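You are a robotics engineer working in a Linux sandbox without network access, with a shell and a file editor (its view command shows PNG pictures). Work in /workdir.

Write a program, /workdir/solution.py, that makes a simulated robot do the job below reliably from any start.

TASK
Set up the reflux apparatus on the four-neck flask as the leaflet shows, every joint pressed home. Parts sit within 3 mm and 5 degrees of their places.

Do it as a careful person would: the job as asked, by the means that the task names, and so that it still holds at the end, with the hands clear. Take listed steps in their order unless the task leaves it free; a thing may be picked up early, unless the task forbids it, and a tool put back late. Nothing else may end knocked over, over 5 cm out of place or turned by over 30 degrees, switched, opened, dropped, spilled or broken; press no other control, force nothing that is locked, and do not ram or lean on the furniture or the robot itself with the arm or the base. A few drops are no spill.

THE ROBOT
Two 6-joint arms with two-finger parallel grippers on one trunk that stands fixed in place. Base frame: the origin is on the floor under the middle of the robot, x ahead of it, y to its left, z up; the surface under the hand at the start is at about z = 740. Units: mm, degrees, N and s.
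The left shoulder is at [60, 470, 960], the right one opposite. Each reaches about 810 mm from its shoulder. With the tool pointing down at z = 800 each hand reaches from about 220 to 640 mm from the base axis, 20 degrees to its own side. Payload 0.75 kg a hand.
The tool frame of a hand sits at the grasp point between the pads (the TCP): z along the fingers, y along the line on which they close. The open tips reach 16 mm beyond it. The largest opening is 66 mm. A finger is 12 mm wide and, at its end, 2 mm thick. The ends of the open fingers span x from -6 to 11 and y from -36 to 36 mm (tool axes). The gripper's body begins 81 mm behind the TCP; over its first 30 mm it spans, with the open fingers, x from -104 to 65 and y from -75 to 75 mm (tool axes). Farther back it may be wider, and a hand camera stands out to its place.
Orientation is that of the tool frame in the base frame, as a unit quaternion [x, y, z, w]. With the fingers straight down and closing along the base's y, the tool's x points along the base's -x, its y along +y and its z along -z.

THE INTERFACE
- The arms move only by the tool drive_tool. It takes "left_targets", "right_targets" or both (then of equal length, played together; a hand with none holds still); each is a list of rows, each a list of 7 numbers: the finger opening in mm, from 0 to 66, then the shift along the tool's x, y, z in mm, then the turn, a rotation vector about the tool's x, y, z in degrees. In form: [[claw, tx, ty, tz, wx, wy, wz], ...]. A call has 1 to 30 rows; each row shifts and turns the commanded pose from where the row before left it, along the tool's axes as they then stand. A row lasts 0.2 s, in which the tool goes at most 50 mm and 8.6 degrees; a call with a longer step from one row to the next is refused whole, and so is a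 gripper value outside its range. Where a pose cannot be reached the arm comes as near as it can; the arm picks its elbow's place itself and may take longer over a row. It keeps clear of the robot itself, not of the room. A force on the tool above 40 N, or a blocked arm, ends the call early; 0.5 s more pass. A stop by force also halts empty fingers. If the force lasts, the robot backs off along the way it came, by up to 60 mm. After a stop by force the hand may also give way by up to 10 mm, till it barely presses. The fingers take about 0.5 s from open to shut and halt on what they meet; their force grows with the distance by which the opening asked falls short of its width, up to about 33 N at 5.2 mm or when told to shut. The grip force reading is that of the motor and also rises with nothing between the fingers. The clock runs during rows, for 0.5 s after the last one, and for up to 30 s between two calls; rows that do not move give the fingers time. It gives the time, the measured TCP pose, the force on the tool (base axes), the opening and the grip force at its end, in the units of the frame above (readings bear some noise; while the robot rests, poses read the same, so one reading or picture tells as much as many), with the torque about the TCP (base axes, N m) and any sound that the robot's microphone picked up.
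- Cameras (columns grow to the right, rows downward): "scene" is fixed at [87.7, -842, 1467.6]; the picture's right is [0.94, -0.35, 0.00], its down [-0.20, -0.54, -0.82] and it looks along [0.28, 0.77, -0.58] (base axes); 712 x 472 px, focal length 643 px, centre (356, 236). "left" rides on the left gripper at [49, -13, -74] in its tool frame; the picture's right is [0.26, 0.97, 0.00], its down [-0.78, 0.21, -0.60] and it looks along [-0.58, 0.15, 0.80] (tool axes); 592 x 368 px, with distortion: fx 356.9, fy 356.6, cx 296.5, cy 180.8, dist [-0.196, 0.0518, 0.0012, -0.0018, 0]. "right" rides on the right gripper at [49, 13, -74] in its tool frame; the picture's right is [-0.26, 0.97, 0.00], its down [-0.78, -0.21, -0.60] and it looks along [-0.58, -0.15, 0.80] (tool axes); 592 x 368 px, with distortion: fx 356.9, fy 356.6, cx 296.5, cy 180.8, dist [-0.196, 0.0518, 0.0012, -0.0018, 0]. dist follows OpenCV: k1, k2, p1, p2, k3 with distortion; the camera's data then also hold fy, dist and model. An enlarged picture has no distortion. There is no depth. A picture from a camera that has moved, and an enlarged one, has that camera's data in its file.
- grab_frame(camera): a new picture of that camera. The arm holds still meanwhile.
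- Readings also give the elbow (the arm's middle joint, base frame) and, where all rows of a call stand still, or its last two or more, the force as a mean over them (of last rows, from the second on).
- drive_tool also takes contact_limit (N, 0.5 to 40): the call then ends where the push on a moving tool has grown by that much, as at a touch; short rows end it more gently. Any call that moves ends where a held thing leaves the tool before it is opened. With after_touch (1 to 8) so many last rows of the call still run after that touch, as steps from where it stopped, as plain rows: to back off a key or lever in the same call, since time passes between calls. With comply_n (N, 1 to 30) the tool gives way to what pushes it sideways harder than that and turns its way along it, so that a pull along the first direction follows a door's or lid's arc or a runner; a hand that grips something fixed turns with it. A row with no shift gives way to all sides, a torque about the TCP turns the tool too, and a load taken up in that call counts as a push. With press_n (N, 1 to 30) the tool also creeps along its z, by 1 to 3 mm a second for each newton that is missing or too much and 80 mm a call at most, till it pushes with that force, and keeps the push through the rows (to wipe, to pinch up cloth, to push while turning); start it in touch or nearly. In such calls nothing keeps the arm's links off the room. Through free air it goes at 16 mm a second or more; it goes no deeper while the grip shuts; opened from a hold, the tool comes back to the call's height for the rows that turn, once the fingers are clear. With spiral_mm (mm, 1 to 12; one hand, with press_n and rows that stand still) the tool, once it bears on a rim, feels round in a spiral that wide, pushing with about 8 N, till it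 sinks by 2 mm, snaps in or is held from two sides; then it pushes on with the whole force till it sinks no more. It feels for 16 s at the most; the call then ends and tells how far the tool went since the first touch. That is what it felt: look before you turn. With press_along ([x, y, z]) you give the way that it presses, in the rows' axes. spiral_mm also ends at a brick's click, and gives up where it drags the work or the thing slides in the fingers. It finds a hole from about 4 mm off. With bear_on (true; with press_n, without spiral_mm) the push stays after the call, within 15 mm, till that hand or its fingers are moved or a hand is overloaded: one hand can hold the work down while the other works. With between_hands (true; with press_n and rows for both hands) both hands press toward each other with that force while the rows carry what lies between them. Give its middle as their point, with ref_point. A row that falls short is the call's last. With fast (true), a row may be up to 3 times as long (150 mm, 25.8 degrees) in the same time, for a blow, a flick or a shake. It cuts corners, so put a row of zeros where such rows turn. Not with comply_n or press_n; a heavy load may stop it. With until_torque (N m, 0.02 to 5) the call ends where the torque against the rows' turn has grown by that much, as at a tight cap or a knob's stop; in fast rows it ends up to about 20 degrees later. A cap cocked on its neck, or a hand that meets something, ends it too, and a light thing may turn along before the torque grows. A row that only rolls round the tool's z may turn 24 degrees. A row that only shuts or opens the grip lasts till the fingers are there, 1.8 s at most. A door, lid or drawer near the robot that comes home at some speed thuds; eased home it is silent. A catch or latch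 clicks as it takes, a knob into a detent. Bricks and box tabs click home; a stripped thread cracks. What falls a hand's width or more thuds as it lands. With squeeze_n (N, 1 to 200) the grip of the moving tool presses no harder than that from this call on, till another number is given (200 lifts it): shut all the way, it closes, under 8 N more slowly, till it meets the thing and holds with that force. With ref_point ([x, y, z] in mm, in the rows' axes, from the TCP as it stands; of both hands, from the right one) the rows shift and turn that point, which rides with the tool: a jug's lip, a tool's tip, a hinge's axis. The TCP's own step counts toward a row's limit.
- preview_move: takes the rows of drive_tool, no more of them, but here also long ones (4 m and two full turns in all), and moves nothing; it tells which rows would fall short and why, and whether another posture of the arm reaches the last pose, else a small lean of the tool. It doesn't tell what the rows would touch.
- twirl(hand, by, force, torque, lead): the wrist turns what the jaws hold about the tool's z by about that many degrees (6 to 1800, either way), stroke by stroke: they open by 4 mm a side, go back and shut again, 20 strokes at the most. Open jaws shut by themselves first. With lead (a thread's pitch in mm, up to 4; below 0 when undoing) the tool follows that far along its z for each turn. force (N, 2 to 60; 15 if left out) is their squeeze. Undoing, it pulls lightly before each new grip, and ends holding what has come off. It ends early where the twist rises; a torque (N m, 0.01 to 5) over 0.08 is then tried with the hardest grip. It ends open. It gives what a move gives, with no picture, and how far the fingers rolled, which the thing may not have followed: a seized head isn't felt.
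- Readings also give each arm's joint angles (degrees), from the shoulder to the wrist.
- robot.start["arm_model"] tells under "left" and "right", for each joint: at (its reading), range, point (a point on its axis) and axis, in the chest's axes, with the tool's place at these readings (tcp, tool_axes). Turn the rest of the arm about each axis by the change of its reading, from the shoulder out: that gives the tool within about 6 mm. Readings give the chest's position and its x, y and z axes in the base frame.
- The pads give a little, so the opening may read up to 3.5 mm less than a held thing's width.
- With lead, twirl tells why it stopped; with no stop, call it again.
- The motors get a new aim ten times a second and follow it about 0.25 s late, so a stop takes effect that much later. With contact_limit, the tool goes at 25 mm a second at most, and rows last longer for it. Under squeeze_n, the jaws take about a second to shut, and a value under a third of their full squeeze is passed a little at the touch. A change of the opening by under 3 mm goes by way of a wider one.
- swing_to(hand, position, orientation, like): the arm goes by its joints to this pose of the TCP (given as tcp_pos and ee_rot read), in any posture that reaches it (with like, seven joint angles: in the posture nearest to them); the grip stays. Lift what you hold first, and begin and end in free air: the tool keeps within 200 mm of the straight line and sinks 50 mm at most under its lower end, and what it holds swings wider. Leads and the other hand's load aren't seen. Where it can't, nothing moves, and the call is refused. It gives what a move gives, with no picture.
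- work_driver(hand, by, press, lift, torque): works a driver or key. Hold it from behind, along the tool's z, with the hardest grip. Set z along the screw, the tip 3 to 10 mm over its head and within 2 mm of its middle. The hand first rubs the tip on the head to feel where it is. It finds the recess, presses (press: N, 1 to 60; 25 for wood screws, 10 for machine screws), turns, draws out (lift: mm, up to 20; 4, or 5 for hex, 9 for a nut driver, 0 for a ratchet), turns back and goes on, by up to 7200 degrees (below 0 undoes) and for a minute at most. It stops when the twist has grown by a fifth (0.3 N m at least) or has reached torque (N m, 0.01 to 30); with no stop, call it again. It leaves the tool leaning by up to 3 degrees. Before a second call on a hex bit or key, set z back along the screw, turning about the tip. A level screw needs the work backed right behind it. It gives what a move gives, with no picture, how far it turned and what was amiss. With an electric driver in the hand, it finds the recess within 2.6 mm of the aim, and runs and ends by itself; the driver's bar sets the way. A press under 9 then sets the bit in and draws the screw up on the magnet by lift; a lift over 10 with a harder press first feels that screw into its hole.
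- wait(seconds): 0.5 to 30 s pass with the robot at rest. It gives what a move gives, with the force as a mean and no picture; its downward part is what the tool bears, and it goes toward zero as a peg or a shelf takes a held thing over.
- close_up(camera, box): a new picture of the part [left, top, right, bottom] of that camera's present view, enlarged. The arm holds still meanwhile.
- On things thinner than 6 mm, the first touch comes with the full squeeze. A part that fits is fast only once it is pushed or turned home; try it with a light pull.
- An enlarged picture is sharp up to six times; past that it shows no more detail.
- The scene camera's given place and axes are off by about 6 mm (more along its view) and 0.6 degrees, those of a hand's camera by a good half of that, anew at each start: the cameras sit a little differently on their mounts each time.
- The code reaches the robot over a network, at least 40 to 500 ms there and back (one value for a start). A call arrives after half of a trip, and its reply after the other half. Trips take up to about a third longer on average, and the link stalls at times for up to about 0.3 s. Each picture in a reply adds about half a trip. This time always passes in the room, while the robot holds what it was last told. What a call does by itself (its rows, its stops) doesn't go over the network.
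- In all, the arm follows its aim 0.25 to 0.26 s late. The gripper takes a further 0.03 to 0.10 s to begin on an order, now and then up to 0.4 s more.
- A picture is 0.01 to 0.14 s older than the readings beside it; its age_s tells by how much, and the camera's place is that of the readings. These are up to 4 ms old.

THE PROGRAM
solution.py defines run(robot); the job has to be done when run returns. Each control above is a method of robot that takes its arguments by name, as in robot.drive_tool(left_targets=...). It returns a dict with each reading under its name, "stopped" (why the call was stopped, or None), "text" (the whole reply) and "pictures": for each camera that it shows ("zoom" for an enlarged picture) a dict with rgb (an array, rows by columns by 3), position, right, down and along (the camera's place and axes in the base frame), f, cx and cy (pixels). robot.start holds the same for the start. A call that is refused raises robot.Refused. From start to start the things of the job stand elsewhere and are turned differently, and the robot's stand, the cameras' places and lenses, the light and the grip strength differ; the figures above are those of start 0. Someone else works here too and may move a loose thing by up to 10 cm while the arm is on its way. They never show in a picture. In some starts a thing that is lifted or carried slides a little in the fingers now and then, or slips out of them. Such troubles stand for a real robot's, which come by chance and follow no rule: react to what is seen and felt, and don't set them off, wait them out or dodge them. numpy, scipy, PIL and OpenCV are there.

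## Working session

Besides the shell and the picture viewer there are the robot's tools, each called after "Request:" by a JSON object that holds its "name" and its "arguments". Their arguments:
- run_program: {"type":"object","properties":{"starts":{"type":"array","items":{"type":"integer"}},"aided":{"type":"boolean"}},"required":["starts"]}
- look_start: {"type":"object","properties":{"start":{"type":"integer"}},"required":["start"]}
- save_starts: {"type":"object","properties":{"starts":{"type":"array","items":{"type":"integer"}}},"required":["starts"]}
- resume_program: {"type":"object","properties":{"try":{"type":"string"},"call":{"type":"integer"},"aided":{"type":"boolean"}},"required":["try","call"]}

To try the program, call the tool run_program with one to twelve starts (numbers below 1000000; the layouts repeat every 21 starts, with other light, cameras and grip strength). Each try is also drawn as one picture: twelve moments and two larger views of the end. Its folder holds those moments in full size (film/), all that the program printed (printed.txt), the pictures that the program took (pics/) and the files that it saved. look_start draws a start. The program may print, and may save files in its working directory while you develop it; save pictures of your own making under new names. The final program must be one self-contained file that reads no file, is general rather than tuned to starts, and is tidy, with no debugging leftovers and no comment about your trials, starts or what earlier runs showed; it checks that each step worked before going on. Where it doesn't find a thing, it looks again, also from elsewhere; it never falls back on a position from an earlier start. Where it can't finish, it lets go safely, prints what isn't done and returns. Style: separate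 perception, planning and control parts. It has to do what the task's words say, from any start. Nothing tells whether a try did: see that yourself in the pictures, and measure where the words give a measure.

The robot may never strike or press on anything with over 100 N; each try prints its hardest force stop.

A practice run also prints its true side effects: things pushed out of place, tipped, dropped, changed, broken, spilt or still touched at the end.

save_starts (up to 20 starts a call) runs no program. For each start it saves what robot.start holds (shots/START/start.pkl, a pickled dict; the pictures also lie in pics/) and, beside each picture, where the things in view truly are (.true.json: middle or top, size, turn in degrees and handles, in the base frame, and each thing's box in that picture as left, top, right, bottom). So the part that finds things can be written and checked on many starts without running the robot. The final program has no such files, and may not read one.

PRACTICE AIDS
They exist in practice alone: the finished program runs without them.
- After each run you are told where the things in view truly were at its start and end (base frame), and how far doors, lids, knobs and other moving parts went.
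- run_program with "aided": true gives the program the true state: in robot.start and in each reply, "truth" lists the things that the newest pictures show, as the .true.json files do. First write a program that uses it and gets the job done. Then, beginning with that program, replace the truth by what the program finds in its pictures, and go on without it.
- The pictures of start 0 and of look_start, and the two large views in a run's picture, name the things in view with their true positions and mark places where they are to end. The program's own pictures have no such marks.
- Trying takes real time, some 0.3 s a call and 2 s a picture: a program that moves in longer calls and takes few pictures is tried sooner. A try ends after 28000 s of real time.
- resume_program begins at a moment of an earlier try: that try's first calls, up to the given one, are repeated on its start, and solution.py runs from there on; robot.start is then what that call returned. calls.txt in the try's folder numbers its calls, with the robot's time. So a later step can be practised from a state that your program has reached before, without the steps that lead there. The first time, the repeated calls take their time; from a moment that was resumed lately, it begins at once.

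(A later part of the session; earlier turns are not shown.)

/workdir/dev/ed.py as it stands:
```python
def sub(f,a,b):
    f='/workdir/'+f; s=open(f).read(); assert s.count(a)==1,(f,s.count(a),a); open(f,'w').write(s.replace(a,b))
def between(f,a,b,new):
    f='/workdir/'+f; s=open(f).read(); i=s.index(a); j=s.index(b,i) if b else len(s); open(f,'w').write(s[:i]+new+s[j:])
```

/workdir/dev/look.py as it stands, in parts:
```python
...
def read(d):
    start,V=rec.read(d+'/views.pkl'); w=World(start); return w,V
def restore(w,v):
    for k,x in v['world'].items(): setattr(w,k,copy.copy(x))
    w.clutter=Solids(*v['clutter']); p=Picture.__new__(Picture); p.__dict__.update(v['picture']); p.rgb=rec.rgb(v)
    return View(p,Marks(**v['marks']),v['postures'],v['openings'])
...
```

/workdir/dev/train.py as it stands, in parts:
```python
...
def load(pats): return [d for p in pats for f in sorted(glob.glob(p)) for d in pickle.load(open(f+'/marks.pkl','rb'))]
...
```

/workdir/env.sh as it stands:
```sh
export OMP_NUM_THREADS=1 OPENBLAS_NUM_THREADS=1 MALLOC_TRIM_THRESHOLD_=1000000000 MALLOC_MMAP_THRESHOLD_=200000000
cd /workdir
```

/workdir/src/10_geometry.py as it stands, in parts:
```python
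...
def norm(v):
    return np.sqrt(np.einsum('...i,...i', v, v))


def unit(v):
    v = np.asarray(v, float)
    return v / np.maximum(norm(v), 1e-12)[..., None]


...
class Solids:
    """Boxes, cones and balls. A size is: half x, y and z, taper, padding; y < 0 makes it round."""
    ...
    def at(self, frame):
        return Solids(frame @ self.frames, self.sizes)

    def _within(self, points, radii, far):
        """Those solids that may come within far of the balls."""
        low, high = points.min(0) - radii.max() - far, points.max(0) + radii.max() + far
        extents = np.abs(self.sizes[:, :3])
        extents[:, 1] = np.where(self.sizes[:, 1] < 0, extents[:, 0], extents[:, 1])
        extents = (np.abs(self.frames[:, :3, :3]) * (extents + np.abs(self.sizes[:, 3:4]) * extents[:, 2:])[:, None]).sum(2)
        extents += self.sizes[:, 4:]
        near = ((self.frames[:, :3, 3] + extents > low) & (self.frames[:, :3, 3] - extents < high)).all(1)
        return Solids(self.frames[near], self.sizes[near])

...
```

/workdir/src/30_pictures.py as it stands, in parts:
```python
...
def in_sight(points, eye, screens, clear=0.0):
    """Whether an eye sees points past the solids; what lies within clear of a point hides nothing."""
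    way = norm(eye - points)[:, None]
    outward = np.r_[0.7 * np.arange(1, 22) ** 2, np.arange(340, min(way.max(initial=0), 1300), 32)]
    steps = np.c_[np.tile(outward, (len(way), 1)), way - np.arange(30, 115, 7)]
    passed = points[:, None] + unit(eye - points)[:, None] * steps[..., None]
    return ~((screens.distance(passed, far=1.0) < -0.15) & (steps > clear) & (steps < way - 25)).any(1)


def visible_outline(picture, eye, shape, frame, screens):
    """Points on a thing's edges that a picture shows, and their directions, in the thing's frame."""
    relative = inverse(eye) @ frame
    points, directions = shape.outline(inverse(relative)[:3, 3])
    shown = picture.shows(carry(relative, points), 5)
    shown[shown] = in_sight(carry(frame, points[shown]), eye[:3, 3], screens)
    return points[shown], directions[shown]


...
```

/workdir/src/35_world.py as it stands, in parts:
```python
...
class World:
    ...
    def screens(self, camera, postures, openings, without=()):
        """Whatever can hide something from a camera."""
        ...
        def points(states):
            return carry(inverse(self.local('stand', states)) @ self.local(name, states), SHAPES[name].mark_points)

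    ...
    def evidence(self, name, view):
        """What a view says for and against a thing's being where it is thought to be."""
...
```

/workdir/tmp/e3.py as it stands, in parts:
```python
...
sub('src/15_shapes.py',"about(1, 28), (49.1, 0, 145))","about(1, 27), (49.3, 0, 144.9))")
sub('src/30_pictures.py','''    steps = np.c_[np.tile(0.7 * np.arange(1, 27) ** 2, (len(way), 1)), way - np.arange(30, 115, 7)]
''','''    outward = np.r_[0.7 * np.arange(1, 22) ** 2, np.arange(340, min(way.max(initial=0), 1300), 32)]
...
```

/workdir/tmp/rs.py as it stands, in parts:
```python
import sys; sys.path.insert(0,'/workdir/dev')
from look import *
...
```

```bash
cd /workdir && cat src/60_arm.py; sed -n 1,240p src/70_job.py
```

```text
# --------------------------------------------------------------------------
# Control
# --------------------------------------------------------------------------
class Setback(Exception):
    """A step did not come out as it was meant to."""


class Body:
    """The robot with both its arms, and what it has heard."""

    def __init__(self, robot):
        self.robot = robot
        self.snapped = False    # whether the joint that is being made has snapped home
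        self.popped = False     # whether a joint that was made before has come apart
        self.arms = {hand: Arm(self, hand) for hand in HANDS}

    def call(self, control, **arguments):
        try:
            reply = getattr(self.robot, control)(**arguments)
        except self.robot.Refused as refusal:
            raise Setback(f'{control} was refused: {refusal}') from refusal
        for hand, arm in self.arms.items():
            if hand + '_tcp_pos' in reply:
                arm.read(reply)
        for heard in re.findall('^heard:(.*)', reply.get('text', ''), re.MULTILINE):
            for sound in re.findall('snap|pop', heard):
                self.popped |= sound == 'pop' and not self.snapped
                self.snapped = sound == 'snap'
        return reply


class Arm:
    """Drives one arm by its joints, making up for their sag and their friction."""

    SAG = np.array([0, 0.16, 0.15, 0.5, 0.35, 0.5])             # degrees for each N m of weight
    FRICTION = np.array([0.33, 0.25, 0.47, 0.12, 0.04, 0.12])   # degrees
    LOADED_FRICTION = np.array([0, 0.055, 0, 0, 0, 0])          # degrees for each N m
    WIDEST = 66.0

    def __init__(self, body, hand):
        self.body, self.hand = body, hand
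        self.kinematics = Kinematics(body.robot.start, hand)
        self.side = np.zeros(6)         # the way that each joint moved last
        self.claw = self.WIDEST
        self.read(body.robot.start)
        self.aim = self.q + self._lead(self.q)

    def read(self, reply):
        self.q, self.width = self.kinematics.read(reply, self.hand), reply[self.hand + '_grip_width']

    @property
    def empty(self):
        """Whether the fingers have closed on nothing."""
        return self.width < 2

    def _lead(self, q):
        """How far the command has to lie ahead of joints that move the way they last did."""
        loads = self.kinematics.loads(q)
        return -self.SAG * loads + (self.FRICTION + self.LOADED_FRICTION * np.abs(loads)) * self.side

    def _rows(self, aims):
        """Rows from the present command through the aims, rounded as the robot rounds them."""
        rows, last, commanded = [], self.aim, self.kinematics.forward(self.aim)
        for aim in aims:
            step = gap(self.kinematics.forward(last), self.kinematics.forward(aim))
            count = int(max(norm(step[:3]) / 47, norm(step[3:]) / 8.2)) + 1
            for share in np.arange(1, count + 1) / count:
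                move = inverse(commanded) @ self.kinematics.forward(last + share * (aim - last))
                shift, turn = move[:3, 3].round(1), turn_of(move[:3, :3]).round(2)
                commanded = commanded @ pose(rotation(turn), shift)
                rows.append([float(value) for value in (self.claw, *shift, *turn)])
            last = aim
        return rows

    def _send(self, aims):
        rows = self._rows(aims)
        for first in range(0, len(rows), 30):
            reply = self.body.call('drive_tool', **{self.hand + '_targets': rows[first:first + 30]})
            if reply['stopped']:
                self.aim, self.side = self.q.copy(), np.zeros(6)
                raise Setback(f"the {self.hand} arm was stopped: {reply['stopped']}")
        self.aim = aims[-1]

    def follow(self, path, free=True):
        """Goes by way of these postures. In free air, what is missed corrects the reckoned command."""
        if not (self.kinematics.room(np.array(path)) > 0.5).all():
            raise Setback(f'the {self.hand} arm cannot reach there')
        aims, travel = [], np.abs(path[-1] - self.q).max()
        for q, step in zip(path, np.diff(np.r_[[self.q], path], axis=0)):
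            self.side = np.where(np.abs(step) > 0.004, np.sign(step), 0)
            aims.append(q + self._lead(q))
        self._send(aims)
        miss = self.q - path[-1]
        if free:
            self.aim = self.aim + miss * min(1.0, 0.5 + travel / 10)
        if np.abs(miss).max() > 6:
            raise Setback(f'the {self.hand} arm did not get where it was sent')

    def travel(self, corners, speed=1.0):
        """Goes along straight lines between postures, easing into and out of each call."""
        fine = [self.q]
        for a, b in zip([self.q, *corners], corners):
            count = int(np.abs(b - a).max()) + 1
            fine += list(a + (b - a) * np.arange(1, count + 1)[:, None] / count)
        fine = np.array(fine)
        steps = gap(self.kinematics.forward(fine[:-1]), self.kinematics.forward(fine[1:]))
        times = np.maximum.reduce([norm(steps[:, :3]) / 36, norm(steps[:, 3:]) / 7, np.abs(np.diff(fine, axis=0)).max(1) / 8])
        clock = np.r_[0, np.cumsum(times / speed + 1e-6)]
        halts = clock[np.abs(fine[:, 4]) > Space.SINGULAR + 6]
        legs = np.linspace(0, clock[-1], int(clock[-1] / 20) + 2)
        legs[1:-1] = [halts[np.abs(halts - moment).argmin()] if len(halts) else moment for moment in legs[1:-1]]
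        for begin, end in itertools.pairwise(np.unique(legs)):
            count = int(end - begin) + 4
            pace = np.minimum(np.minimum(np.arange(count) + 1, count - np.arange(count)) / 4, 1)
            moments = begin + (end - begin) * np.cumsum(pace) / pace.sum()
            self.follow(np.stack([np.interp(moments, clock, angles) for angles in fine.T], 1))

    def line(self, kinematics, tool, pace=12.0, free=True):
        """Goes straight to a pose of the tool, as the given kinematics has it, at some mm a row."""
        here = kinematics.forward(self.q)
        step, path = gap(here, tool), [self.q]
        count = int(max(norm(step[:3]) / pace, norm(step[3:]) / 4)) + 2
        for share in np.arange(1, count + 1) / count:
            path.append(kinematics.nearest(nudged(here, step * share ** 2 * (3 - 2 * share)), path[-1]))
        self.follow(path[1:], free)

    def edge(self, kinematics, tool, point, free=True):
        """A small move that brings a point of the tool to its place, without reversing a stiff joint for a trifle."""
        def apart(start, end):
            return np.concatenate([carry(end, point) - carry(start, point), gap(start, end)[..., 3:]], -1)

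        here = kinematics.forward(self.q)
        slopes, wanted = 100 * apart(here, kinematics.forward(self.q + 0.01 * np.eye(6))).T, apart(here, tool)
        used = np.ones(6, bool)
        for _ in range(4):
            step = np.zeros(6)
            step[used] = np.linalg.lstsq(slopes[:, used], wanted, rcond=0.003)[0]
            used[:3] &= (np.abs(step) > np.where(step * self.side > 0, 0.05, 0.15))[:3]
        self.follow([self.q + share * step for share in (0.6, 1)], free)

    def settle(self, kinematics, tool, point):
        """Edges on until a point of the tool rests at its place."""
        for attempt in range(10):
            if norm(carry(kinematics.forward(self.q), point) - carry(tool, point)) < 0.9 + 0.1 * attempt:
                return
            self.edge(kinematics, tool, point)

    def relax(self):
        """Takes off the push on whatever the tool touches."""
        self.side = np.zeros(6)
        self._send([self.q + self._lead(self.q)])

    def grip(self, opening):
        self.claw = float(np.clip(opening, 0, self.WIDEST))
        self._send([self.aim] * 3)
class Mover:
    """Moves the arms through the room, and looks at things from where they are best seen."""

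    def __init__(self, robot):
        self.body = Body(robot)
        self.arms, self.watch = self.body.arms, Watch(self.body)
        self.world = self.watch.world
        self.planner = Planner(self.world, self.arms)

    def frame(self, name):
        return self.world.frame(name, self.watch.postures)

    def tool(self, hand):
        return self.world.kinematics(hand).forward(self.arms[hand].q)

    def held(self, hand):
        return next((name for name, holder in self.world.holders.items() if holder == hand), None)

    def go(self, hand, posture, also=Solids()):
        arm = self.arms[hand]
        route = self.planner.route(hand, posture, also)
        if route is None:
            raise Setback(f'the {hand} arm finds no free way')
        arm.travel(route[1:], 0.7 if self.held(hand) else 1.0)

    def line(self, hand, tool, **options):
        self.arms[hand].line(self.world.kinematics(hand), tool, **options)

    def park(self, hand):
        if np.abs(self.arms[hand].q - self.planner.parked[hand]).max() > 4:
            self.go(hand, self.planner.parked[hand])

    def overview(self):
        """Views of the whole work place from the scene camera, with the arms out of its way."""
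        for hand in HANDS:
            if not self.held(hand):
                self.park(hand)
        return self.watch.overview()

    def open_wide(self, hand):
        if self.arms[hand].claw < Arm.WIDEST and self.planner.space(hand).clearance(self.arms[hand].q) > 22:
            self.arms[hand].grip(Arm.WIDEST)

    def look_at(self, points, hands=HANDS, margin=30.0, **wishes):
        """A list with one view of the points from a free hand; it is empty if none gets to see them."""
        offers = [offer for hand in hands if not self.held(hand) for offer in self.planner.viewpoints(hand, points, **wishes)]
        for _, hand, posture in sorted(offers, key=lambda offer: -offer[0])[:4]:
            route = self.planner.route(hand, posture, tries=[120])
            if route:
                self.open_wide(hand)
                self.arms[hand].travel(route[1:])
                self.open_wide(hand)
                return [self.watch.take(hand, points, margin)]
        return []

    def _unknown_side(self, place, views):
        """A doubt that is largest in the direction in which the views tell least about a place."""
        knowledge = 0.1 * np.eye(3)
        for view in views:
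            eye = self.world.eye(view.picture.camera, view.postures)
            if view.picture.shows(carry(inverse(eye), place), 20):
                along = unit(place - eye[:3, 3])
                knowledge += np.eye(3) - np.outer(along, along)
        return np.linalg.inv(knowledge)

    def _sweep(self):
        """Places on the table that together cover the work place."""
        middle = self.world.frame('stand')[:3, 3] if 'stand' in self.world.anchors else np.array([430, -50, TABLE])
        return [middle + (x, y, 50) for x, y in ((0, 200), (0, -180), (40, 40), (-40, -60), (-120, 150), (100, -200))]

    def survey(self):
        """Looks the work place over from above, and finds all things of the job."""
        self.planner.lacking = set(SHAPES)
        views = self.watch.first_views() + self.overview()
        for attempt in range(3):
            places = self._sweep()
            for hand, turn in (('left', (0, 2, 4, 0)), ('right', (1, 3, 5, 1))):
                for i in turn:
                    area = places[i] + np.transpose(combinations((-120, 0, 120), (-170, 0, 170), 0))
                    views += self.look_at(area, [hand], 300, doubt=self._unknown_side(places[i], views), nearest=330)
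                self.park(hand)
            self.watch.take_stock(views)
            if 'stand' in self.world.anchors:
                return self.find([name for name in SHAPES if name != 'stand'], views, located=True)
        raise Setback('the flask is not to be seen')

    def find(self, names, views, located=False):
        """Looks for things from ever new places, until it is sure where they are."""
        leads = {name: [carry(self.frame(name), SHAPES[name].middle * UP)] * 2 if name in self.world.anchors else []
                 for name in names}
        looks = dict.fromkeys(names, 0)
        while True:
            for name in names if not located else ():
                self.watch.recognise(name, views)
            located = False
            self.planner.lacking = {name for name in PARTS if name not in self.world.anchors}
            names = [name for name in names if not self.watch.settles(name, views)
                     and looks[name] < (12 if name in self.planner.lacking else 3)]
            if not names:
                break
            name = min(names, key=looks.get)
            fresh = self._look_for(name, leads[name], looks[name], views)
            looks[name] += 1
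            self.watch.absorb(fresh)
            views = views + fresh
        if self.planner.lacking:
            raise Setback(f"the {' and the '.join(sorted(self.planner.lacking))} cannot be found")

    def _look_for(self, name, leads, looks, views):
        """New views of where a thing is thought to be, was last, is hinted at, or might be."""
        if name in self.world.anchors:
            points, margin = self.watch.marks_of(name), 60
        elif name == 'leaflet':
            points, margin = self.world.frame('stand')[None, :3, 3] + (200, -100, 130), 400
        else:
            hints = Search(self.world, views).hints(name)
            places = [*leads, *hints[:2], *hints[:1], *self._sweep()]
            points, margin = places[looks % len(places)][None], 140
        doubt = self._unknown_side(points.mean(0), views[-3:])
        fresh = self.look_at(points, margin=margin, about_things=[name], doubt=doubt, nearest=200 + margin / 2)
        return fresh if looks % 2 else fresh + [self.watch.take('scene', points, margin)]


class Handler(Mover):
    """Picks parts up, passes them from hand to hand and puts them in their places, by eye and by feel."""

    STAND_OFF = (130.0, 100.0, 75.0)
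    NUDGED = (2, 2, 1, 1.5, 1.5, 2)                 # what may have happened to a part that stands loose
    STIRRED = (5, 5, 4, 7, 7, 7)
    GRIPPED = (1.5, 0.5, 1.5, 0.7, 2.5, 0.7)        # to a part as the fingers close, in the tool's axes
    SLID = [(1.5, 0.2, 1.5, 0.2, 1.5, 0.2), (6, 1, 6, 1, 10, 1)]
    ROLLED = (0, 0, 0, 0, 0, 3)                     # in its own axes
    RELEASED = (1, 1, 1.5, 1, 1, 3)

    def _pivot(self, name):
        """The tool's axes, at the point of a part's axis that lies between the pads."""
        hold = inverse(self.world.local(name))
        pads = carry(hold, 8 * UP)
        return pose(hold[:3, :3], pads[2] * UP)

    def _track(self, name, views, spreads, pivot, least=0.0):
        """Follows a thing into new views, allowing for ever larger moves; tells whether they show it."""
        before = best = self.world.estimate
        fidelity = 0.0
        for spread in spreads:
            self.world.estimate = before
            self.world.loosen(name, spread, pivot)
            self.world.loosen(name, self.ROLLED)
            self.watch.absorb(views, name)
            evidence = self.watch.evidence(name, views)
            if evidence.confirms and evidence.fidelity > max(fidelity + 0.03, least):
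                best, fidelity = self.world.estimate, evidence.fidelity
            if fidelity > 0.76:
                break
        self.world.estimate = best
        return fidelity > 0

    def check_table(self, views):
        """Finds again those loose things that the views show to have moved."""
        moved = [name for name in self.world.anchors if name not in ('stand', 'leaflet', *self.world.seated)
                 and not self.world.holders[name] and self.watch.evidence(name, views).denies]
        if moved:
            self.find(moved, views)
        return bool(moved)

    def _sight(self, name, hand):
        """Makes sure from a hand's camera, and from the scene's if need be, that a part is where it was."""
        pivot, views = pose(place=PARTS[name].middle * UP), []
        for camera, spreads, least in ((hand, [self.NUDGED], 0.66), ('scene', [self.NUDGED, self.STIRRED], 0.55)):
            views.append(self.watch.take(camera, self.watch.marks_of(name), 60))
            if self._track(name, views, spreads, pivot, least):
                return views
        if not self.world.holders[name]:
            self.find([name], views + self.watch.overview())
        raise Setback(f'the {name} was not where it had been')

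    def _approach(self, name, reach):
        """Brings an open hand up to a part by sight, and stops short of it."""
        hand, arm = reach.hand, self.arms[reach.hand]
        if not self.held(other(hand)):
            self.park(other(hand))
        self.open_wide(hand)
        stops = self.planner.stand_off(reach, self.STAND_OFF)
        if self.planner.space(hand).clearance(stops[0][1]) < 8:
            arm.grip(reach.opening)
        self.go(hand, stops[0][1])
        if arm.claw != reach.opening:
            arm.grip(reach.opening)
        for i, (back, _) in enumerate(stops):
            if i:
                self.line(hand, lifted(self.frame(name) @ reach.hold, -back))
            views = self._sight(name, hand)
            step = gap(reach.frame @ reach.hold, self.frame(name) @ reach.hold)
            if not self.world.holders[name] and (self.check_table(views) or norm(step[:3]) > 6 or norm(step[3:]) > 5):
                raise Setback(f'things near the {name} are not where they had been')

    def _grasp(self, name, reach):
        hand, arm = reach.hand, self.arms[reach.hand]
        self._approach(name, reach)
        tool, pads = self.frame(name) @ reach.hold, 8 * UP
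        try:
            self.line(hand, lifted(tool, -8), pace=8)
            arm.edge(self.world.kinematics(hand), lifted(tool, -3), pads)
            arm.settle(self.world.kinematics(hand), tool, pads)
            local = inverse(self.tool(hand)) @ self.frame(name)
            arm.grip(0)
            if not -4.5 < arm.width - reach.width < 2.5:
                raise Setback(f'the fingers closed to {arm.width:.0f} mm, not on the {name}')
        except Setback:
            self._withdraw(hand, reach.opening)
            raise
        self.world.put(name, centred(local), (0.2, 0.2, 0.2, 0.1, 0.1, 5), hand)
        self.world.loosen(name, self.GRIPPED, self._pivot(name))

    def _withdraw(self, hand, opening):
        self.arms[hand].relax()
        self.arms[hand].grip(opening)
        self.line(hand, lifted(self.tool(hand), -BACK), pace=8)

    def _let_go(self, name, reach):
        self.world.put(name, self.frame(name), self.RELEASED)
        self._withdraw(reach.hand, reach.opening)

    def check_hold(self, name, near=()):
        """Finds how a part sits in the fingers, and how it stands to some points nearby."""
        hand = self.world.holders[name]
        if self.arms[hand].empty:
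            raise Setback(f'the {name} slipped from the fingers')
        points = np.r_[self.watch.marks_of(name), np.reshape(near, (-1, 3))]
        views = [self.watch.take(hand), self.watch.take('scene', points)]
        for looks in range(3):
            if looks:
                views += self.look_at(points, about_things=[name], doubt=self._unknown_side(points.mean(0), views))
            if self._track(name, views, self.SLID, self._pivot(name)):
                return views
        frame = Search(self.world, views).locate(name, 3.0)
        if frame is not None and norm(carry(inverse(frame), self.tool(hand)[:3, 3])[:2]) < 25:
            self.world.put(name, inverse(self.tool(hand)) @ frame, Watch.FOUND[True], hand)
            self.world.fit(name, views)
        raise Setback(f'the {name} has shifted in the fingers')
```

```bash
cd /workdir && sed -n 240,520p src/70_job.py
```

```text
        raise Setback(f'the {name} has shifted in the fingers')

    def pick(self, name, reach):
        self._grasp(name, reach)
        self.line(reach.hand, shifted(self.tool(reach.hand), reach.lift), pace=6, free=False)
        self.body.popped = False
        self.check_hold(name)

    def press(self, name, reach):
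        """Takes hold of a part that stands loose in its socket, and presses it home."""
        self._grasp(name, reach)
        try:
            Lowering(self, name, reach).press()
        finally:
            self._let_go(name, reach)

    def hand_over(self, name, gift, take):
        self.park(take.hand)
        self.go(gift.hand, gift.posture)
        self.check_hold(name)
        self._grasp(name, take)
        self._withdraw(gift.hand, gift.opening)
        self.check_hold(name)

    def put(self, name, reach, home):
        """Lowers a part into a place and lets go of it; one that goes home is pressed until it snaps."""
        hand, lowering = reach.hand, Lowering(self, name, reach)
        self.park(other(hand))
        self.go(hand, self.world.kinematics(hand).nearest(lowering.tool(lowering.top), reach.posture))
        self._take_aim(name, reach, lowering)
        self.body.snapped = False
        try:
            lowering.descend()
            if home:
                lowering.press()
            else:
                lowering.set_down()
        finally:
            if self.arms[hand].empty or self.body.snapped or lowering.offset()[0] < 10:
                self._let_go(name, reach)
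            else:
                self.line(hand, lowering.tool(lowering.top), pace=6, free=False)

    def _take_aim(self, name, reach, lowering):
        """Looks at a held part and at its place until it is sure how the one lies to the other."""
        mouth, before = lowering.frame(lowering.depth)[:3, 3], self.world.estimate
        views = self.check_hold(name, mouth)
        for enough in (0.05, 0.4):
            doubt = lowering.doubt()
            if np.trace(doubt) < enough:
                break
            points = np.r_[[mouth + 3 * lowering.way], carry(self.frame(name), np.outer((0, 15, 30), UP))]
            doubt += 1.5 * np.trace(doubt) * np.outer(lowering.way, lowering.way)
            views += self.look_at(points, margin=50, about_things=[name], doubt=doubt, also=self.planner.sweep(reach))
            self.world.estimate = before
            if not self._track(name, views, self.SLID, self._pivot(name)):
                raise Setback(f'the views of the {name} do not agree')
        if not self.planner.still_fits(name, reach):
            raise Setback(f'the {name} sits otherwise in the fingers than it did')


def centred(local):
    """A part's frame in the tool's axes, once the pads have pressed its axis into their middle."""
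    axis = local[:3, 2]
    between = local[:3, 3] + axis * ((8 * UP - local[:3, 3]) @ axis)
    turn = rotation(np.degrees(np.cross(axis, unit(axis * (1, 0, 1)))))
    return pose(turn @ local[:3, :3], between * (1, 0, 1) + turn @ (local[:3, 3] - between))


class Lowering:
    """The way of a held part down into a place. Heights are mm above where it is to end."""

    RIM = np.array([12, 7, 4, 1.5, -1, -3, -5.5, -8])   # mm above the mouth at which the tip is steered
    LAG = 5.5                                           # mm by which the tip may trail before it counts as caught
    PRESS = 9.0                                         # mm by which the command may go beyond the seat

    def __init__(self, mover, name, reach):
        self.mover, self.world, self.name, self.hand, self.host = mover, mover.world, name, reach.hand, reach.host
        self.place = inverse(self.world.frame(reach.host)) @ reach.frame
        self.way, self.top = unit(reach.lift), norm(reach.lift)
        self.depth = self.top - HOVER

    def frame(self, height):
        return shifted(self.world.frame(self.host) @ self.place, height * self.way)

    def tool(self, height):
        return self.frame(height) @ inverse(self.world.local(self.name))

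    def offset(self):
        """The tip's height, and how far it lies aside."""
        offset = self.mover.frame(self.name)[:3, 3] - self.frame(0)[:3, 3]
        return offset @ self.way, norm(offset - self.way * (offset @ self.way))

    def doubt(self):
        """The covariance of how far the tip lies aside from the mouth."""
        mouth = carry(inverse(self.world.frame(self.host)), self.frame(self.depth)[:3, 3])
        postures, across = self.mover.watch.postures, np.eye(3) - np.outer(self.way, self.way)
        return self.world.doubt(lambda states: (self.world.frame(self.name, postures, states)[:, :3, 3]
                                                - carry(self.world.frame(self.host, state=states), mouth)) @ across)

    def _step(self, height):
        """Sends the tip to a height, and tells by how much it trails."""
        arm, kinematics, free = self.mover.arms[self.hand], self.world.kinematics(self.hand), height > self.depth + 1
        if self.offset()[0] - height > 12 or norm(gap(self.mover.tool(self.hand), self.tool(height))[3:]) > 3:
            arm.line(kinematics, self.tool(height), pace=6, free=free)
        else:
            arm.edge(kinematics, self.tool(height), self.world.local(self.name)[:3, 3], free)
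        if arm.empty:
            raise Setback(f'the {self.name} slipped from the fingers')
        return self.offset()[0] - height

    def descend(self):
        entry = self.depth + self.RIM
        further = np.linspace(entry[-1], 4, int(entry[-1] / (7 if self.depth < 60 else 20)) + 2)[1:]
        for height in (*entry, *further):
            if height >= 4 and not self.mover.body.snapped and self._step(height) > self.LAG:
                raise Setback(f'the {self.name} caught on its way in')

    def set_down(self):
        for height in (1.5, 0, -1.5):
            if self._step(height) > 2:
                return

    def press(self):
        for height in np.arange(1.5, -self.PRESS - 1, -1.5):
            if not self.mover.body.snapped:
                self._step(height)
        if not self.mover.body.snapped:
            raise Setback(f'the {self.name} did not snap home')


class Job(Handler):
    """Takes the leaflet's steps in their order, and goes over again what did not work."""

    PATIENCE = 40       # moves without a part coming home

    def __init__(self, robot):
        super().__init__(robot)
        self.aside, self.reviewed = None, {}    # the part to set aside, and the places for which that was decided
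        self.origin, self.shunned = pose(), []  # where the held part came from, and the grasps tried on it
        self.passes, self.presses = 0, 0

    @property
    def todo(self):
        return [name for name in SEATS if name not in self.world.seated]

    def faced(self, name):
        return name in FACINGS and self.passes < 3

    def _missing(self, name, views):
        """Whether a seated part is not to be seen in its place, from afar or from near."""
        if not self.watch.evidence(name, views).denies:
            return False
        return self.watch.evidence(name, self.look_at(self.watch.marks_of(name), about_things=[name])).denies

    def _reopen(self, name):
        print(f'The {name} may have come loose.')
        self.world.put(name, self.frame(name), self.NUDGED)

    def _look_over(self):
        """Brings the places of all things up to date, and ticks off a part that is heard and seen to be home."""
        views, due = self.overview(), self.todo[0]
        for name in self.todo:
            self.world.loosen(name, np.array(self.NUDGED) / 3, pose(place=PARTS[name].middle * UP))
        self.watch.absorb(views)
        for name in [name for name in SEATS if name in self.world.seated and self._missing(name, views)]:
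            self._reopen(name)
        self.check_table(views)
        if self.body.snapped and self.planner.in_socket(due):
            print(f'The {due} is home.')
            self.world.fasten(due, self.planner.snapped_frame(due))
            self.body.snapped, self.passes, self.presses, self.shunned = False, 0, 0, []
        return views

    def _next_part(self):
        places = {name: self.watch.marks_of(name)[:2] for name in self.todo}
        if any(name not in self.reviewed or norm(places[name] - self.reviewed[name]).max() > 8 for name in places):
            self.aside, self.reviewed = self.planner.in_the_way(self.todo), places
        return self.aside or self.todo[0]

    def fetch(self):
        """Picks up the next part, or one that has to be set aside first."""
        views = self._look_over()
        if not self.todo:
            return
        name = self._next_part()
        reach = self.planner.picking(name, self.faced(name), not self.aside, self.shunned)
        if reach is None:
            self.reviewed = {}
            self.find([name], views)
            raise Setback(f'no hand gets at the {name}')
        self.origin = reach.frame
        self.shunned.append(reach)
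        if name == self.todo[0] and self.planner.in_socket(name):
            self.presses += 1
            if self.presses % 3:
                return self.press(name, reach)
        return self.pick(name, reach)

    def deliver(self, name):
        """Brings a held part home, or a step nearer to it."""
        faced, homeward = self.faced(name), name != self.aside and name == self.todo[0]
        reach = homeward and self.planner.seating(name, faced)
        if reach:
            return self.put(name, reach, home=True)
        self.passes += homeward
        pair = homeward and self.planner.handover(name, faced)
        reach = None if pair and pair[1].direct else self.planner.resting(name, self.todo, faced, self.origin)
        if reach and (reach.direct or not pair):
            self.reviewed, self.shunned = {}, self.shunned if reach.merit < -8 else []
            return self.put(name, reach, home=False)
        if pair := pair or self.planner.handover(name, faced):
            return self.hand_over(name, *pair)
        raise Setback(f'there is no place to bring the {name} to')

    def recover(self, name, hand):
        """Looks for a part that has slipped from a hand."""
        frame = self.frame(name)
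        self.world.put(name, shifted(frame, (TABLE - frame[2, 3]) * UP), np.ones(6))
        self.arms[hand].grip(30)
        self.find([name], self.watch.overview())

    def advance(self):
        if 'stand' not in self.world.anchors:
            return self.survey()
        if self.body.popped and self.world.seated:
            self.body.popped, place = False, self.planner.seat(self.todo[0])[:3, 3]
            self._reopen(min(self.world.seated, key=lambda name: norm(self.watch.marks_of(name) - place).min()))
        for hand in HANDS:
            if name := self.held(hand):
                return self.recover(name, hand) if self.arms[hand].empty else self.deliver(name)
        if lacking := [name for name in PARTS if name not in self.world.anchors]:
            return self.find(lacking, self.watch.overview())
        return self.fetch()

    def retire(self, hand):
        """Sets down what a hand still holds, and takes the hand out of the way."""
        name = self.held(hand)
        if name and not self.arms[hand].empty:
            reach = self.planner.resting(name, [name], False, pose())
            if reach is None:
                raise Setback(f'there is no place to set the {name} down')
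            self.put(name, reach, home=False)
        self.park(hand)

    @staticmethod
    def attempt(step, *arguments):
        """Whether a step goes through."""
        try:
            step(*arguments)
        except (Setback, np.linalg.LinAlgError) as setback:
            print(f'Going over it again: {setback}.')
            return False
        return True

    def run(self):
        moves, most = 0, 0
        while self.todo and moves < self.PATIENCE:
            self.attempt(self.advance)
            moves = 0 if len(self.world.seated) > most else moves + 1
            most = max(most, len(self.world.seated))
        for hand in HANDS:
            for _ in range(4):
                if self.attempt(self.retire, hand):
                    break
        print('Not done: ' + ', '.join(self.todo) if self.todo else 'The apparatus is set up.')


def run(robot):
    Job(robot).run()
```

```bash
cd /workdir && . ./env.sh && cp -r src tmp/src_028 && cat > tmp/e1.py <<'EOF'
import sys; sys.path.insert(0,'/workdir/dev')
from ed import *
between('src/10_geometry.py', '    def _within(self, points, radii, far):', None, '''    @property
    def extents(self):
        """Half the sides of boxes that just hold the solids, in their own axes."""
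        wide, deep, high, taper, pad = self.sizes.T
        wide = wide + np.abs(taper) * high
        return np.c_[wide, np.where(deep < 0, wide, deep), high] + pad[:, None]

    @staticmethod
    def _outside(points, sizes):
        """How far points lie outside the solids in whose axes they are given; negative inside."""
        (x, y, z), (wide, deep, high, taper, pad) = np.moveaxis(points, -1, 0), sizes.T
        over = np.where(deep < 0, np.hypot(x, y) - taper * z, np.abs(x)) - wide
        over = np.array([over, np.where(deep < 0, over, np.abs(y) - deep) - 1e3 * (deep < 0).astype('f4'), np.abs(z) - high])
        return np.sqrt((np.maximum(over, 0) ** 2).sum(0)) + np.minimum(over.max(0), 0) - pad

    def _within(self, points, far):
        """Those solids that may come within far of the points."""
        centres, extents = self.frames[:, :3, 3], (np.abs(self.frames[:, :3, :3]) * self.extents[:, None]).sum(2) + far
        near = ((centres + extents > points.min(0)) & (centres - extents < points.max(0))).all(1)
        return Solids(self.frames[near], self.sizes[near])

    def distance(self, points, radii=0.0, far=50.0):
        """From balls to the nearest solid: negative inside, and far at the most."""
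        flat = np.reshape(points, (-1, 3)).astype('f4')
        radii = np.broadcast_to(radii, np.shape(points)[:-1]).ravel().astype('f4')
        result = np.full(len(flat), far, 'f4')
        near = self._within(flat, radii.max() + far) if len(flat) else self
        turns, centres = near.frames[:, :3, :3].astype('f4'), near.frames[:, :3, 3].astype('f4')
        sizes = near.sizes.astype('f4')
        bounds = norm(np.maximum(sizes[:, :3], 0)) + sizes[:, 4] + np.float32(far + 2)
        for first in range(0, len(flat), 4000):
            some, pads = flat[first:first + 4000], radii[first:first + 4000]
            apart = (some ** 2).sum(1)[:, None] + (centres ** 2).sum(1) - 2 * some @ centres.T
            i, j = np.nonzero(apart < (bounds + pads[:, None]) ** 2)
            local = np.einsum('nk,nkl->nl', some[i] - centres[j], turns[j])
            np.minimum.at(result, first + i, self._outside(local, sizes[j]) - pads[i])
        return result.reshape(np.shape(points)[:-1])

    def cut(self, starts, ends):
        """Whether the straight lines from starts to ends run through any solid."""
        centres, extents, ways = self.frames[:, :3, 3], self.extents, ends - starts
        along, lengths = ways @ centres.T - (ways * starts).sum(1)[:, None], (ways ** 2).sum(1)[:, None]
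        nearest = np.clip(along / lengths, 0, 1)
        apart = (starts ** 2).sum(1)[:, None] + (centres ** 2).sum(1) - 2 * starts @ centres.T
        i, j = np.nonzero(apart + nearest * (nearest * lengths - 2 * along) < (extents ** 2).sum(1))
        start, way = np.einsum('ank,nkl->anl', [starts[i] - centres[j], ways[i]], self.frames[j, :3, :3])
        sides = (np.array([-extents[j], extents[j]]) - start) / np.where(way == 0, 1e-9, way)
        enter, leave = np.maximum(sides.min(0).max(1), 0), np.minimum(sides.max(0).min(1), 1)
        i, j, start, way, enter, leave = (some[enter < leave] for some in (i, j, start, way, enter, leave))
        shares = enter + (leave - enter) * np.array([0.03, 0.1, 0.22, 0.36, 0.5, 0.64, 0.78, 0.93])[:, None]
        inside = (self._outside(start + shares[..., None] * way, self.sizes[j]) < -0.15).any(0)
        return np.bincount(i[inside], minlength=len(starts)) > 0
''')
sub('src/10_geometry.py', "over = np.array([over, np.where(deep < 0, over, np.abs(y) - deep) - 1e3 * (deep < 0).astype('f4'), np.abs(z) - high])",
 "over = np.array([over, np.where(deep < 0, -1e3, np.abs(y) - deep), np.abs(z) - high])")
between('src/30_pictures.py', '    way = norm(eye - points)[:, None]', '\n\ndef visible_outline', '''    along = unit(eye - points)
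    return ~screens.cut(points + clear * along, eye - 25 * along)
''')
EOF
python3 tmp/e1.py && sed -n '/^def in_sight/,/^def trace/p' src/30_pictures.py; cat tmp/rs.py; cat dev/load.py; sed -n 1,80p dev/look.py
```

```text
def in_sight(points, eye, screens, clear=0.0):
    """Whether an eye sees points past the solids; what lies within clear of a point hides nothing."""
    along = unit(eye - points)
    return ~screens.cut(points + clear * along, eye - 25 * along)


def visible_outline(picture, eye, shape, frame, screens):
    """Points on a thing's edges that a picture shows, and their directions, in the thing's frame."""
    relative = inverse(eye) @ frame
    points, directions = shape.outline(inverse(relative)[:3, 3])
    shown = picture.shows(carry(relative, points), 5)
    shown[shown] = in_sight(carry(frame, points[shown]), eye[:3, 3], screens)
    return points[shown], directions[shown]


def trace(picture, relative, points, directions, reach):
import sys; sys.path.insert(0,'/workdir/dev')
from look import *
import devrun, types
def state(run,i):
    d=glob.glob('/workdir/runs/'+run+'*')[0]; w,V=read(d); V={v['i']:v for v in V}; v=V[i]; view=restore(w,v); w.covariance=v['cov'].copy()
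    arms={h:types.SimpleNamespace(q=v['postures'][h],width=v['openings'][h]) for h in HANDS}
    return w,Planner(w,arms),V
if __name__=='__main__':
    w,p,V=state('027_start2017',43); print(p.parked)
    todo=list(SEATS)
    for k in range(3):
        t=time.time(); r=p.resting('thermometer',todo,False,upright(477,131,759,0)); print(devrun.desc(r),r.direct,time.time()-t)
    for f in sorted(glob.glob('runs/02[07]*/views.pkl'))[:20]:
        s=pickle.load(open(f,'rb')); w=World(s); arms={h:types.SimpleNamespace(q=np.zeros(6)) for h in HANDS}; p=Planner(w,arms); print(np.round(s['pictures']['scene']['position']),[p.parked[h][0] for h in HANDS],end='; ')
import glob,pickle,sys,time,os,json
def source(upto='99'):
    return [f for f in sorted(glob.glob('/workdir/src/*.py')) if os.path.basename(f)[:2]<=upto]
for _f in source(os.environ.get('UPTO','99')): exec(compile(open(_f).read(),_f,'exec'),globals())
np.set_printoptions(precision=2,suppress=True,linewidth=200)
"""python3 dev/look.py run i j k ...: views with the estimate and the found marks drawn in"""
import sys; sys.path.insert(0,'/workdir/dev')
from load import *
import rec
def read(d):
    start,V=rec.read(d+'/views.pkl'); w=World(start); return w,V
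def restore(w,v):
    for k,x in v['world'].items(): setattr(w,k,copy.copy(x))
    w.clutter=Solids(*v['clutter']); p=Picture.__new__(Picture); p.__dict__.update(v['picture']); p.rgb=rec.rgb(v)
    return View(p,Marks(**v['marks']),v['postures'],v['openings'])
def draw(w,view,k=1.3,outline=True):
    p=view.picture; im=cv2.resize(p.rgb[...,::-1],None,fx=k,fy=k,interpolation=cv2.INTER_CUBIC); eye=w.eye(p.camera,view.postures); sc=w.screens(p.camera,view.postures,view.openings)
    for n in w.anchors if outline else ():
        F=w.frame(n,view.postures); pts,_=visible_outline(p,eye,SHAPES[n],F,sc)
        for u in p.pixels(carry(inverse(eye)@F,pts))*k if len(pts) else (): cv2.circle(im,(int(u[0]*8-4),int(u[1]*8-4)),6,(0,255,0),-1,cv2.LINE_AA,3)
    m=view.marks
    for l,r,s,lv in zip(m.labels,m.rays,m.scores,m.levels):
        if s>.4:
            u=p.pixels(np.r_[r,1])*k; c=(0,0,255) if lv==1 else (255,0,255); cv2.drawMarker(im,(int(u[0]),int(u[1])),c,0,7)
            if lv==1: cv2.putText(im,LABELS[l][:2]+LABELS[l].split()[-1][:2],(int(u[0])+4,int(u[1])),0,.35,c,1)
    return im
if __name__=='__main__':
    d=glob.glob('/workdir/runs/'+sys.argv[1]+'*')[0] if '/' not in sys.argv[1] else sys.argv[1]; w,V=read(d); V={v['i']:v for v in V}; ims=[]
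    for a in sys.argv[2:]:
        i=int(a.rstrip('r')); im=draw(w,restore(w,V[i]),outline=a[-1]!='r'); im=cv2.resize(im,(770,480),interpolation=cv2.INTER_AREA); cv2.putText(im,'%d %s'%(i,V[i]['cam']),(5,18),0,.6,(0,0,255),2); ims.append(im)
    ims+=[ims[0]*0]*(len(ims)%2); cv2.imwrite('/workdir/tmp/v.png',np.vstack([np.hstack(ims[i:i+2]) for i in range(0,len(ims),2)]))
```

```bash
cd /workdir && grep -h "posture" runs/02[678]_*/log.txt | cut -c1-260 | head -12; cat dev/devrun.py
```

```text
 722 1331 287   # drive_tool None ["right hand out of reach, approached as far as the arm can: row 12 (row 12: the arm can't take that pose from this posture; short by 11.0 mm and 4.0 degrees)"]
 333  689 207    # drive_tool None ["right hand out of reach, approached as far as the arm can: row 8 (row 8: the arm can't take that pose from this posture; short by 23.0 mm and 4.0 degrees)"]
  28   76  25     # drive_tool None ["right hand out of reach, approached as far as the arm can: row 10 (row 10: the arm can't take that pose from this posture; short by 32.0 mm and 4.0 degrees)"]
"""dev harness: runs src/ with tracing into log.txt and labelled views into views.pkl"""
import load,functools,traceback
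from load import *
NAMES={'red septum':'septum','thermometer adapter':'adapter','dropping funnel':'funnel','bulb condenser':'condenser','yellow thermometer':'thermometer','green stopper':'stopper','drying tube':'drying tube'}
S=dict(depth=0,t=0,calls=0,pics=0,job=None,truth={},views=[],cpu=time.process_time())
def log(*a): print('%4d %4.0f %3.0f'%(S['calls'],S['t'],time.process_time()-S['cpu']),' '*S['depth']+' '.join(str(x) for x in a),file=S['log'],flush=True)
def desc(r):
    if isinstance(r,Reach):
        z=r.hold[:3,2]; a=angle_between(z,-UP)*(1 if r.hold[2,0]<0 else -1); return '<%s h%.0f a%.0f o%.0f m%.1f %s %s q%s>'%(r.hand[0],(r.hold[2,3]+7*z[2]),a,r.opening,r.merit,r.host[:4],r.frame[:3,3].round().astype(int).tolist(),r.posture.round().astype(int).tolist())
    if isinstance(r,(str,bool,np.bool_)): return str(r)
    if isinstance(r,(float,int,np.floating)): return '%.1f'%r
    if isinstance(r,(list,tuple)) and r and isinstance(r[0],str): return ','.join(r)
    if isinstance(r,(list,tuple)) and r and isinstance(r[0],View): return 'v'+','.join(str(v.i) for v in r[-6:])
    return ''
def trace(cls,name,after=None,quiet=False):
    f=getattr(cls,name)
    @functools.wraps(f)
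    def g(self,*a,**k):
        if not quiet: log(name,*filter(None,map(desc,a)))
        S['depth']+=1
        try:
            r=f(self,*a,**k)
            if after: after(self,r,*a,**k)
            return r
        except Setback as e:
            if not getattr(e,'seen',0): log('!!',e); e.seen=1
            raise
        finally: S['depth']-=1
    setattr(cls,name,g)
def centre(name,F):
    off={'funnel':3.5,'condenser':10.5}.get(name,0); L=210 if name=='thermometer' else PARTS[name].length
    return carry(F,(0,off,L/2))
def errors(names=None):
    j=S['job']; E={n:centre(n,j.frame(n))-t['centre'] for n,t in S['truth'].items() if n in j.world.anchors}
    g=np.median(list(E.values()),0) if E else 0
    return ' '.join('%s%s'%(n[:4],(e-g).round().astype(int).tolist()) for n,e in E.items() if not names or n in names)+' gauge %s'%np.round(g)
class Tap:
    def __init__(s,robot): s.robot=robot; s.start=robot.start; s.Refused=robot.Refused; s.note(robot.start)
    def note(s,r):
        S['t']=r.get('time',S['t'])
        for t in r.get('truth') or []:
            if t['name'] in NAMES: S['truth'][NAMES[t['name']]]=t
    def __getattr__(s,name):
        def call(**kw):
            S['calls']+=1
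            if S['calls']>S['limit'] or os.path.exists('/workdir/STOP') or os.path.exists('STOP'): raise TimeoutError
            r=getattr(s.robot,name)(**kw); s.note(r); S['last']=r
            pickle.dump(dict(n=S['calls'],name=name,kw=kw,r={k:v for k,v in r.items() if k not in('pictures','truth','text')},want=S.pop('want',None)),S['c']); S['c'].flush()
            extra=[l for l in r.get('text','').split('\n') if l.startswith('heard') or 'reach' in l or 'short' in l]
            if extra or r.get('stopped'): log('#',name,r.get('stopped'),extra)
            return r
        return call
def flush_views(watch):
    w=watch.world
    for v in S['views']:
        pickle.dump(dict(i=v.i,cam=v.picture.camera,jpg=cv2.imencode('.jpg',v.picture.rgb[...,::-1],[cv2.IMWRITE_JPEG_QUALITY,96,cv2.IMWRITE_JPEG_SAMPLING_FACTOR,cv2.IMWRITE_JPEG_SAMPLING_FACTOR_444])[1],
            picture={k:x for k,x in v.picture.__dict__.items() if k not in('rgb','tones')},marks=v.marks.__dict__,postures=v.postures,openings=v.openings,call=v.call,truth=v.truth,
            world={k:copy.copy(getattr(w,k)) for k in('mean','anchors','holders','seated')},sd=np.sqrt(np.diag(w.covariance)),cov=w.covariance.copy(),clutter=(w.clutter.frames,w.clutter.sizes)),S['f'])
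    S['f'].flush(); S['views']=[]
def install():
    def viewed(self,v,*a): v.i=S['pics']; v.call=S['calls']; v.truth=(S.get('last') or {}).get('truth'); S['pics']+=1; S['views'].append(v)
    trace(Watch,'_view',viewed,True)
    f=Arm._send
    def send(self,aims):
        if 'stand' in S['job'].world.anchors and S['job'].surveyed: flush_views(S['job'].watch)
        return f(self,aims)
    fo=Arm.follow
    def follow(self,path,free=True): S['want']=dict(hand=self.hand,q0=self.q.copy(),path=np.array(path),aim=self.aim.copy(),side=self.side.copy(),free=free); return fo(self,path,free)
    Arm.follow=follow
    gr=Arm.grip
    def grip(self,o):
        j=S['job']; n=S.get('picking'); at=lambda:(inverse(j.frame(n))@j.tool(self.hand))[:3,3].round(1)
        a=o==0 and at(); gr(self,o)
        if o==0: log('close',S['hold'][:3,3].round(1),a,at())
    Arm.grip=grip
    ap=Handler._approach
    def approach(s,n,r): S['picking']=n; S['hold']=r.hold; return ap(s,n,r)
    Handler._approach=approach
    Arm._send=send; Job.surveyed=False
    def surveyed(self,r): self.surveyed=True; log(errors())
    trace(Mover,'survey',surveyed)
    trace(Watch,'take_stock',lambda s,r,v:log('lacks',[n for n in SHAPES if n not in s.world.anchors],errors()))
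    trace(Mover,'find',lambda s,r,names,*a,**k:log(errors(names)))
    trace(Mover,'look_at',lambda s,r,*a,**k:log('look_at',[(v.i,v.picture.camera) for v in r]),True)
    trace(Handler,'_track',lambda s,r,name,views,*a:log('track',name,r,desc(views),*['%d/%d/%d %d:%.2f;'%(*astuple(e)[:4],e.fidelity) for v in views for e in [s.world.evidence(name,v)]],errors([name]) if S['truth'] else ''),True)
    for n in('pick','put','hand_over','press'): trace(Handler,n)
    trace(Handler,'_grasp',lambda s,r,name,reach:log('width %.1f of %.1f'%(s.arms[reach.hand].width,reach.width)),True)
    trace(Handler,'_take_aim',lambda s,r,name,reach,l:log('aim sd %.2f'%np.sqrt(np.trace(l.doubt())),'change',gap(reach.frame@reach.hold,l.tool(0)).round(1)),True)
    trace(Planner,'in_the_way',lambda s,r,t:log('in_the_way',r),True)
    def stepped(s,r,h): S.setdefault('steps',[]).append('%.0f:%.1f/%.1f'%(h,r,s.offset()[1]))
    trace(Lowering,'_step',stepped,True)
    def lg(s,*a):
        if S.get('steps'): log('descend',*S.pop('steps'),'F',np.round(S['last'].get('left_ft_force',0)),np.round(S['last'].get('right_ft_force',0)))
    lt=Handler._let_go
    def let_go(s,*a): lg(s); return lt(s,*a)
    Handler._let_go=let_go
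    pt=Handler.put
    def put(s,*a,**k):
        try: return pt(s,*a,**k)
        finally: lg(s)
    Handler.put=put
    trace(Job,'_look_over',lambda s,r:log('over',desc(r),*['%s %.1f/%.1f'%(n[:4],*s.planner.off_seat(n)) for n in SEATS if s.planner.in_socket(n)]),True)
    trace(Job,'advance',quiet=True)
def run(robot,hook=None,limit=1500,patience=None):
    if os.path.exists('/workdir/STOP'): os.remove('/workdir/STOP')
    S['limit']=limit; Job.PATIENCE=patience or Job.PATIENCE
    S['log']=open('log.txt','w'); S['c']=open('calls.pkl','wb'); S['f']=open('views.pkl','wb'); pickle.dump({k:v if k!='pictures' else {c:{a:(b if a!='rgb' else np.zeros(b.shape,'u1')) for a,b in p.items()} for c,p in v.items()} for k,v in robot.start.items()},S['f'])
    install(); job=S['job']=Job(Tap(robot))
    try: hook(job) if hook else job.run()
    except TimeoutError: log('limit')
    except Exception: log(traceback.format_exc()); print(traceback.format_exc()[-600:])
    finally: flush_views(job.watch); log('end pics',S['pics'])
```

```bash
cd /workdir && . ./env.sh && cat > tmp/t1.py <<'EOF'
import sys; sys.path.insert(0,'/workdir/dev')
from look import *
import load
new=load.in_sight
def old(points, eye, screens, clear=0.0):
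    way = norm(eye - points)[:, None]
    outward = np.r_[0.7 * np.arange(1, 22) ** 2, np.arange(340, min(way.max(initial=0), 1300), 32)]
    steps = np.c_[np.tile(outward, (len(way), 1)), way - np.arange(30, 115, 7)]
    passed = points[:, None] + unit(eye - points)[:, None] * steps[..., None]
    return ~((screens.distance(passed, far=1.0) < -0.15) & (steps > clear) & (steps < way - 25)).any(1)
w,V=read(glob.glob('runs/028_start2029')[0])
T=[0,0]
for v in V[19:40:2]:
    view=restore(w,v); out=[]
    for n in w.anchors:
        es=[]
        for k,f in enumerate((old,new)):
            load.in_sight=f; t=time.process_time(); es.append(w.evidence(n,view)); T[k]+=time.process_time()-t
        if es[0].outline and n in PARTS: out.append(n[:4]+' '+' > '.join('%d/%d %d:%.2f'%(e.due,e.shown,e.outline,e.fidelity) for e in es))
    print(v['i'],v['cam'],'; '.join(out))
print(T)
EOF
python3 tmp/t1.py; python3 dev/calls.py 2>&1 | head -5; cat dev/calls.py | head -20
```

```text
19 right funn 1/0 63:0.58 > 1/0 48:0.55; adap 1/1 75:0.81 > 1/1 73:0.80; cond 5/0 192:0.24 > 4/0 112:0.34
21 scene funn 7/6 262:0.83 > 7/6 260:0.83; ther 3/2 120:0.84 > 3/2 118:0.84
23 right funn 7/5 229:0.69 > 7/5 220:0.69; ther 2/2 84:0.71 > 2/2 80:0.72; cond 7/5 266:0.75 > 7/5 263:0.75
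25 scene sept 1/1 15:0.80 > 1/1 15:0.80; funn 0/0 50:0.84 > 0/0 50:0.84; dryi 4/3 90:0.83 > 4/3 89:0.84; stop 3/3 93:0.92 > 3/3 89:0.92; adap 1/1 68:0.75 > 1/1 52:0.82
27 scene sept 3/3 81:0.92 > 3/3 79:0.93; funn 7/7 262:0.87 > 7/7 260:0.87; dryi 4/4 90:0.79 > 4/4 89:0.79; ther 3/3 120:0.86 > 3/3 118:0.86; adap 1/1 68:0.73 > 1/1 52:0.78; cond 7/6 242:0.91 > 7/6 240:0.91
29 left sept 3/3 86:0.90 > 3/3 84:0.92; funn 7/5 233:0.84 > 7/5 194:0.86; adap 3/0 118:0.78 > 3/0 117:0.78; cond 7/4 222:0.90 > 7/4 221:0.90
31 left funn 7/7 189:0.64 > 7/7 169:0.66; adap 1/0 36:0.60 > 1/0 35:0.59; cond 7/7 254:0.83 > 7/7 247:0.82
33 scene sept 3/3 81:0.91 > 3/3 79:0.93; funn 7/6 262:0.87 > 7/6 260:0.87; dryi 4/3 90:0.80 > 4/3 89:0.81; stop 3/3 93:0.92 > 3/3 89:0.91; ther 3/3 120:0.86 > 3/3 118:0.86; adap 1/1 68:0.78 > 1/1 52:0.83; cond 7/7 198:0.92 > 7/7 196:0.93
35 right funn 0/0 66:0.46 > 0/0 39:0.46; adap 2/1 80:0.86 > 2/1 77:0.87; cond 7/0 234:0.36 > 5/0 139:0.39
37 scene funn 7/6 262:0.84 > 7/6 260:0.84; ther 3/3 120:0.86 > 3/3 118:0.86
39 scene sept 1/1 15:0.80 > 1/1 15:0.80; funn 0/0 50:0.85 > 0/0 50:0.85; dryi 4/4 90:0.84 > 4/4 89:0.84; stop 3/3 93:0.92 > 3/3 89:0.92; adap 1/1 68:0.74 > 1/1 52:0.80
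[1.9694261149999974, 0.833024842999999]
Traceback (most recent call last):
  File "/workdir/dev/calls.py", line 7, in <module>
    d=glob.glob('/workdir/runs/'+sys.argv[1]+'*')[0]; w,V=read(d); last=None
                                 ~~~~~~~~^^^
IndexError: list index out of range
"""python3 dev/calls.py run first last: joint moves asked and got"""
import sys; sys.path.insert(0,'/workdir/dev')
from look import *
def calls(d):
    a,b=rec.read(d+'/calls.pkl'); return [a]+b
if __name__=='__main__':
    d=glob.glob('/workdir/runs/'+sys.argv[1]+'*')[0]; w,V=read(d); last=None
    for c in calls(d):
        if c['name']!='drive_tool': continue
        h=[k for k in c['kw'] if 'targets' in k][0][:-8]; K=w.nominal[h]; q=K.read(c['r'],h); W=c['want']
        if int(sys.argv[2])<=c['n']<=int(sys.argv[3]):
            if W: print(c['n'],h[0],'ask',W['path'][-1]-W['q0'],'miss',q-W['path'][-1],'side',W['side'].astype(int),'mm',gap(K.forward(W['path'][-1]),K.forward(q))[:3].round(1),'F',np.round(c['r'][h+'_ft_force']))
            else: print(c['n'],h[0],'grip',c['kw'][h+'_targets'][0][0],c['r'][h+'_grip_width'],'moved',q-last,'F',np.round(c['r'][h+'_ft_force']))
        last=q
```

```bash
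cd /workdir && . ./env.sh && python3 dev/look.py 028_start2029 19 35
```

```text
(no output)
```

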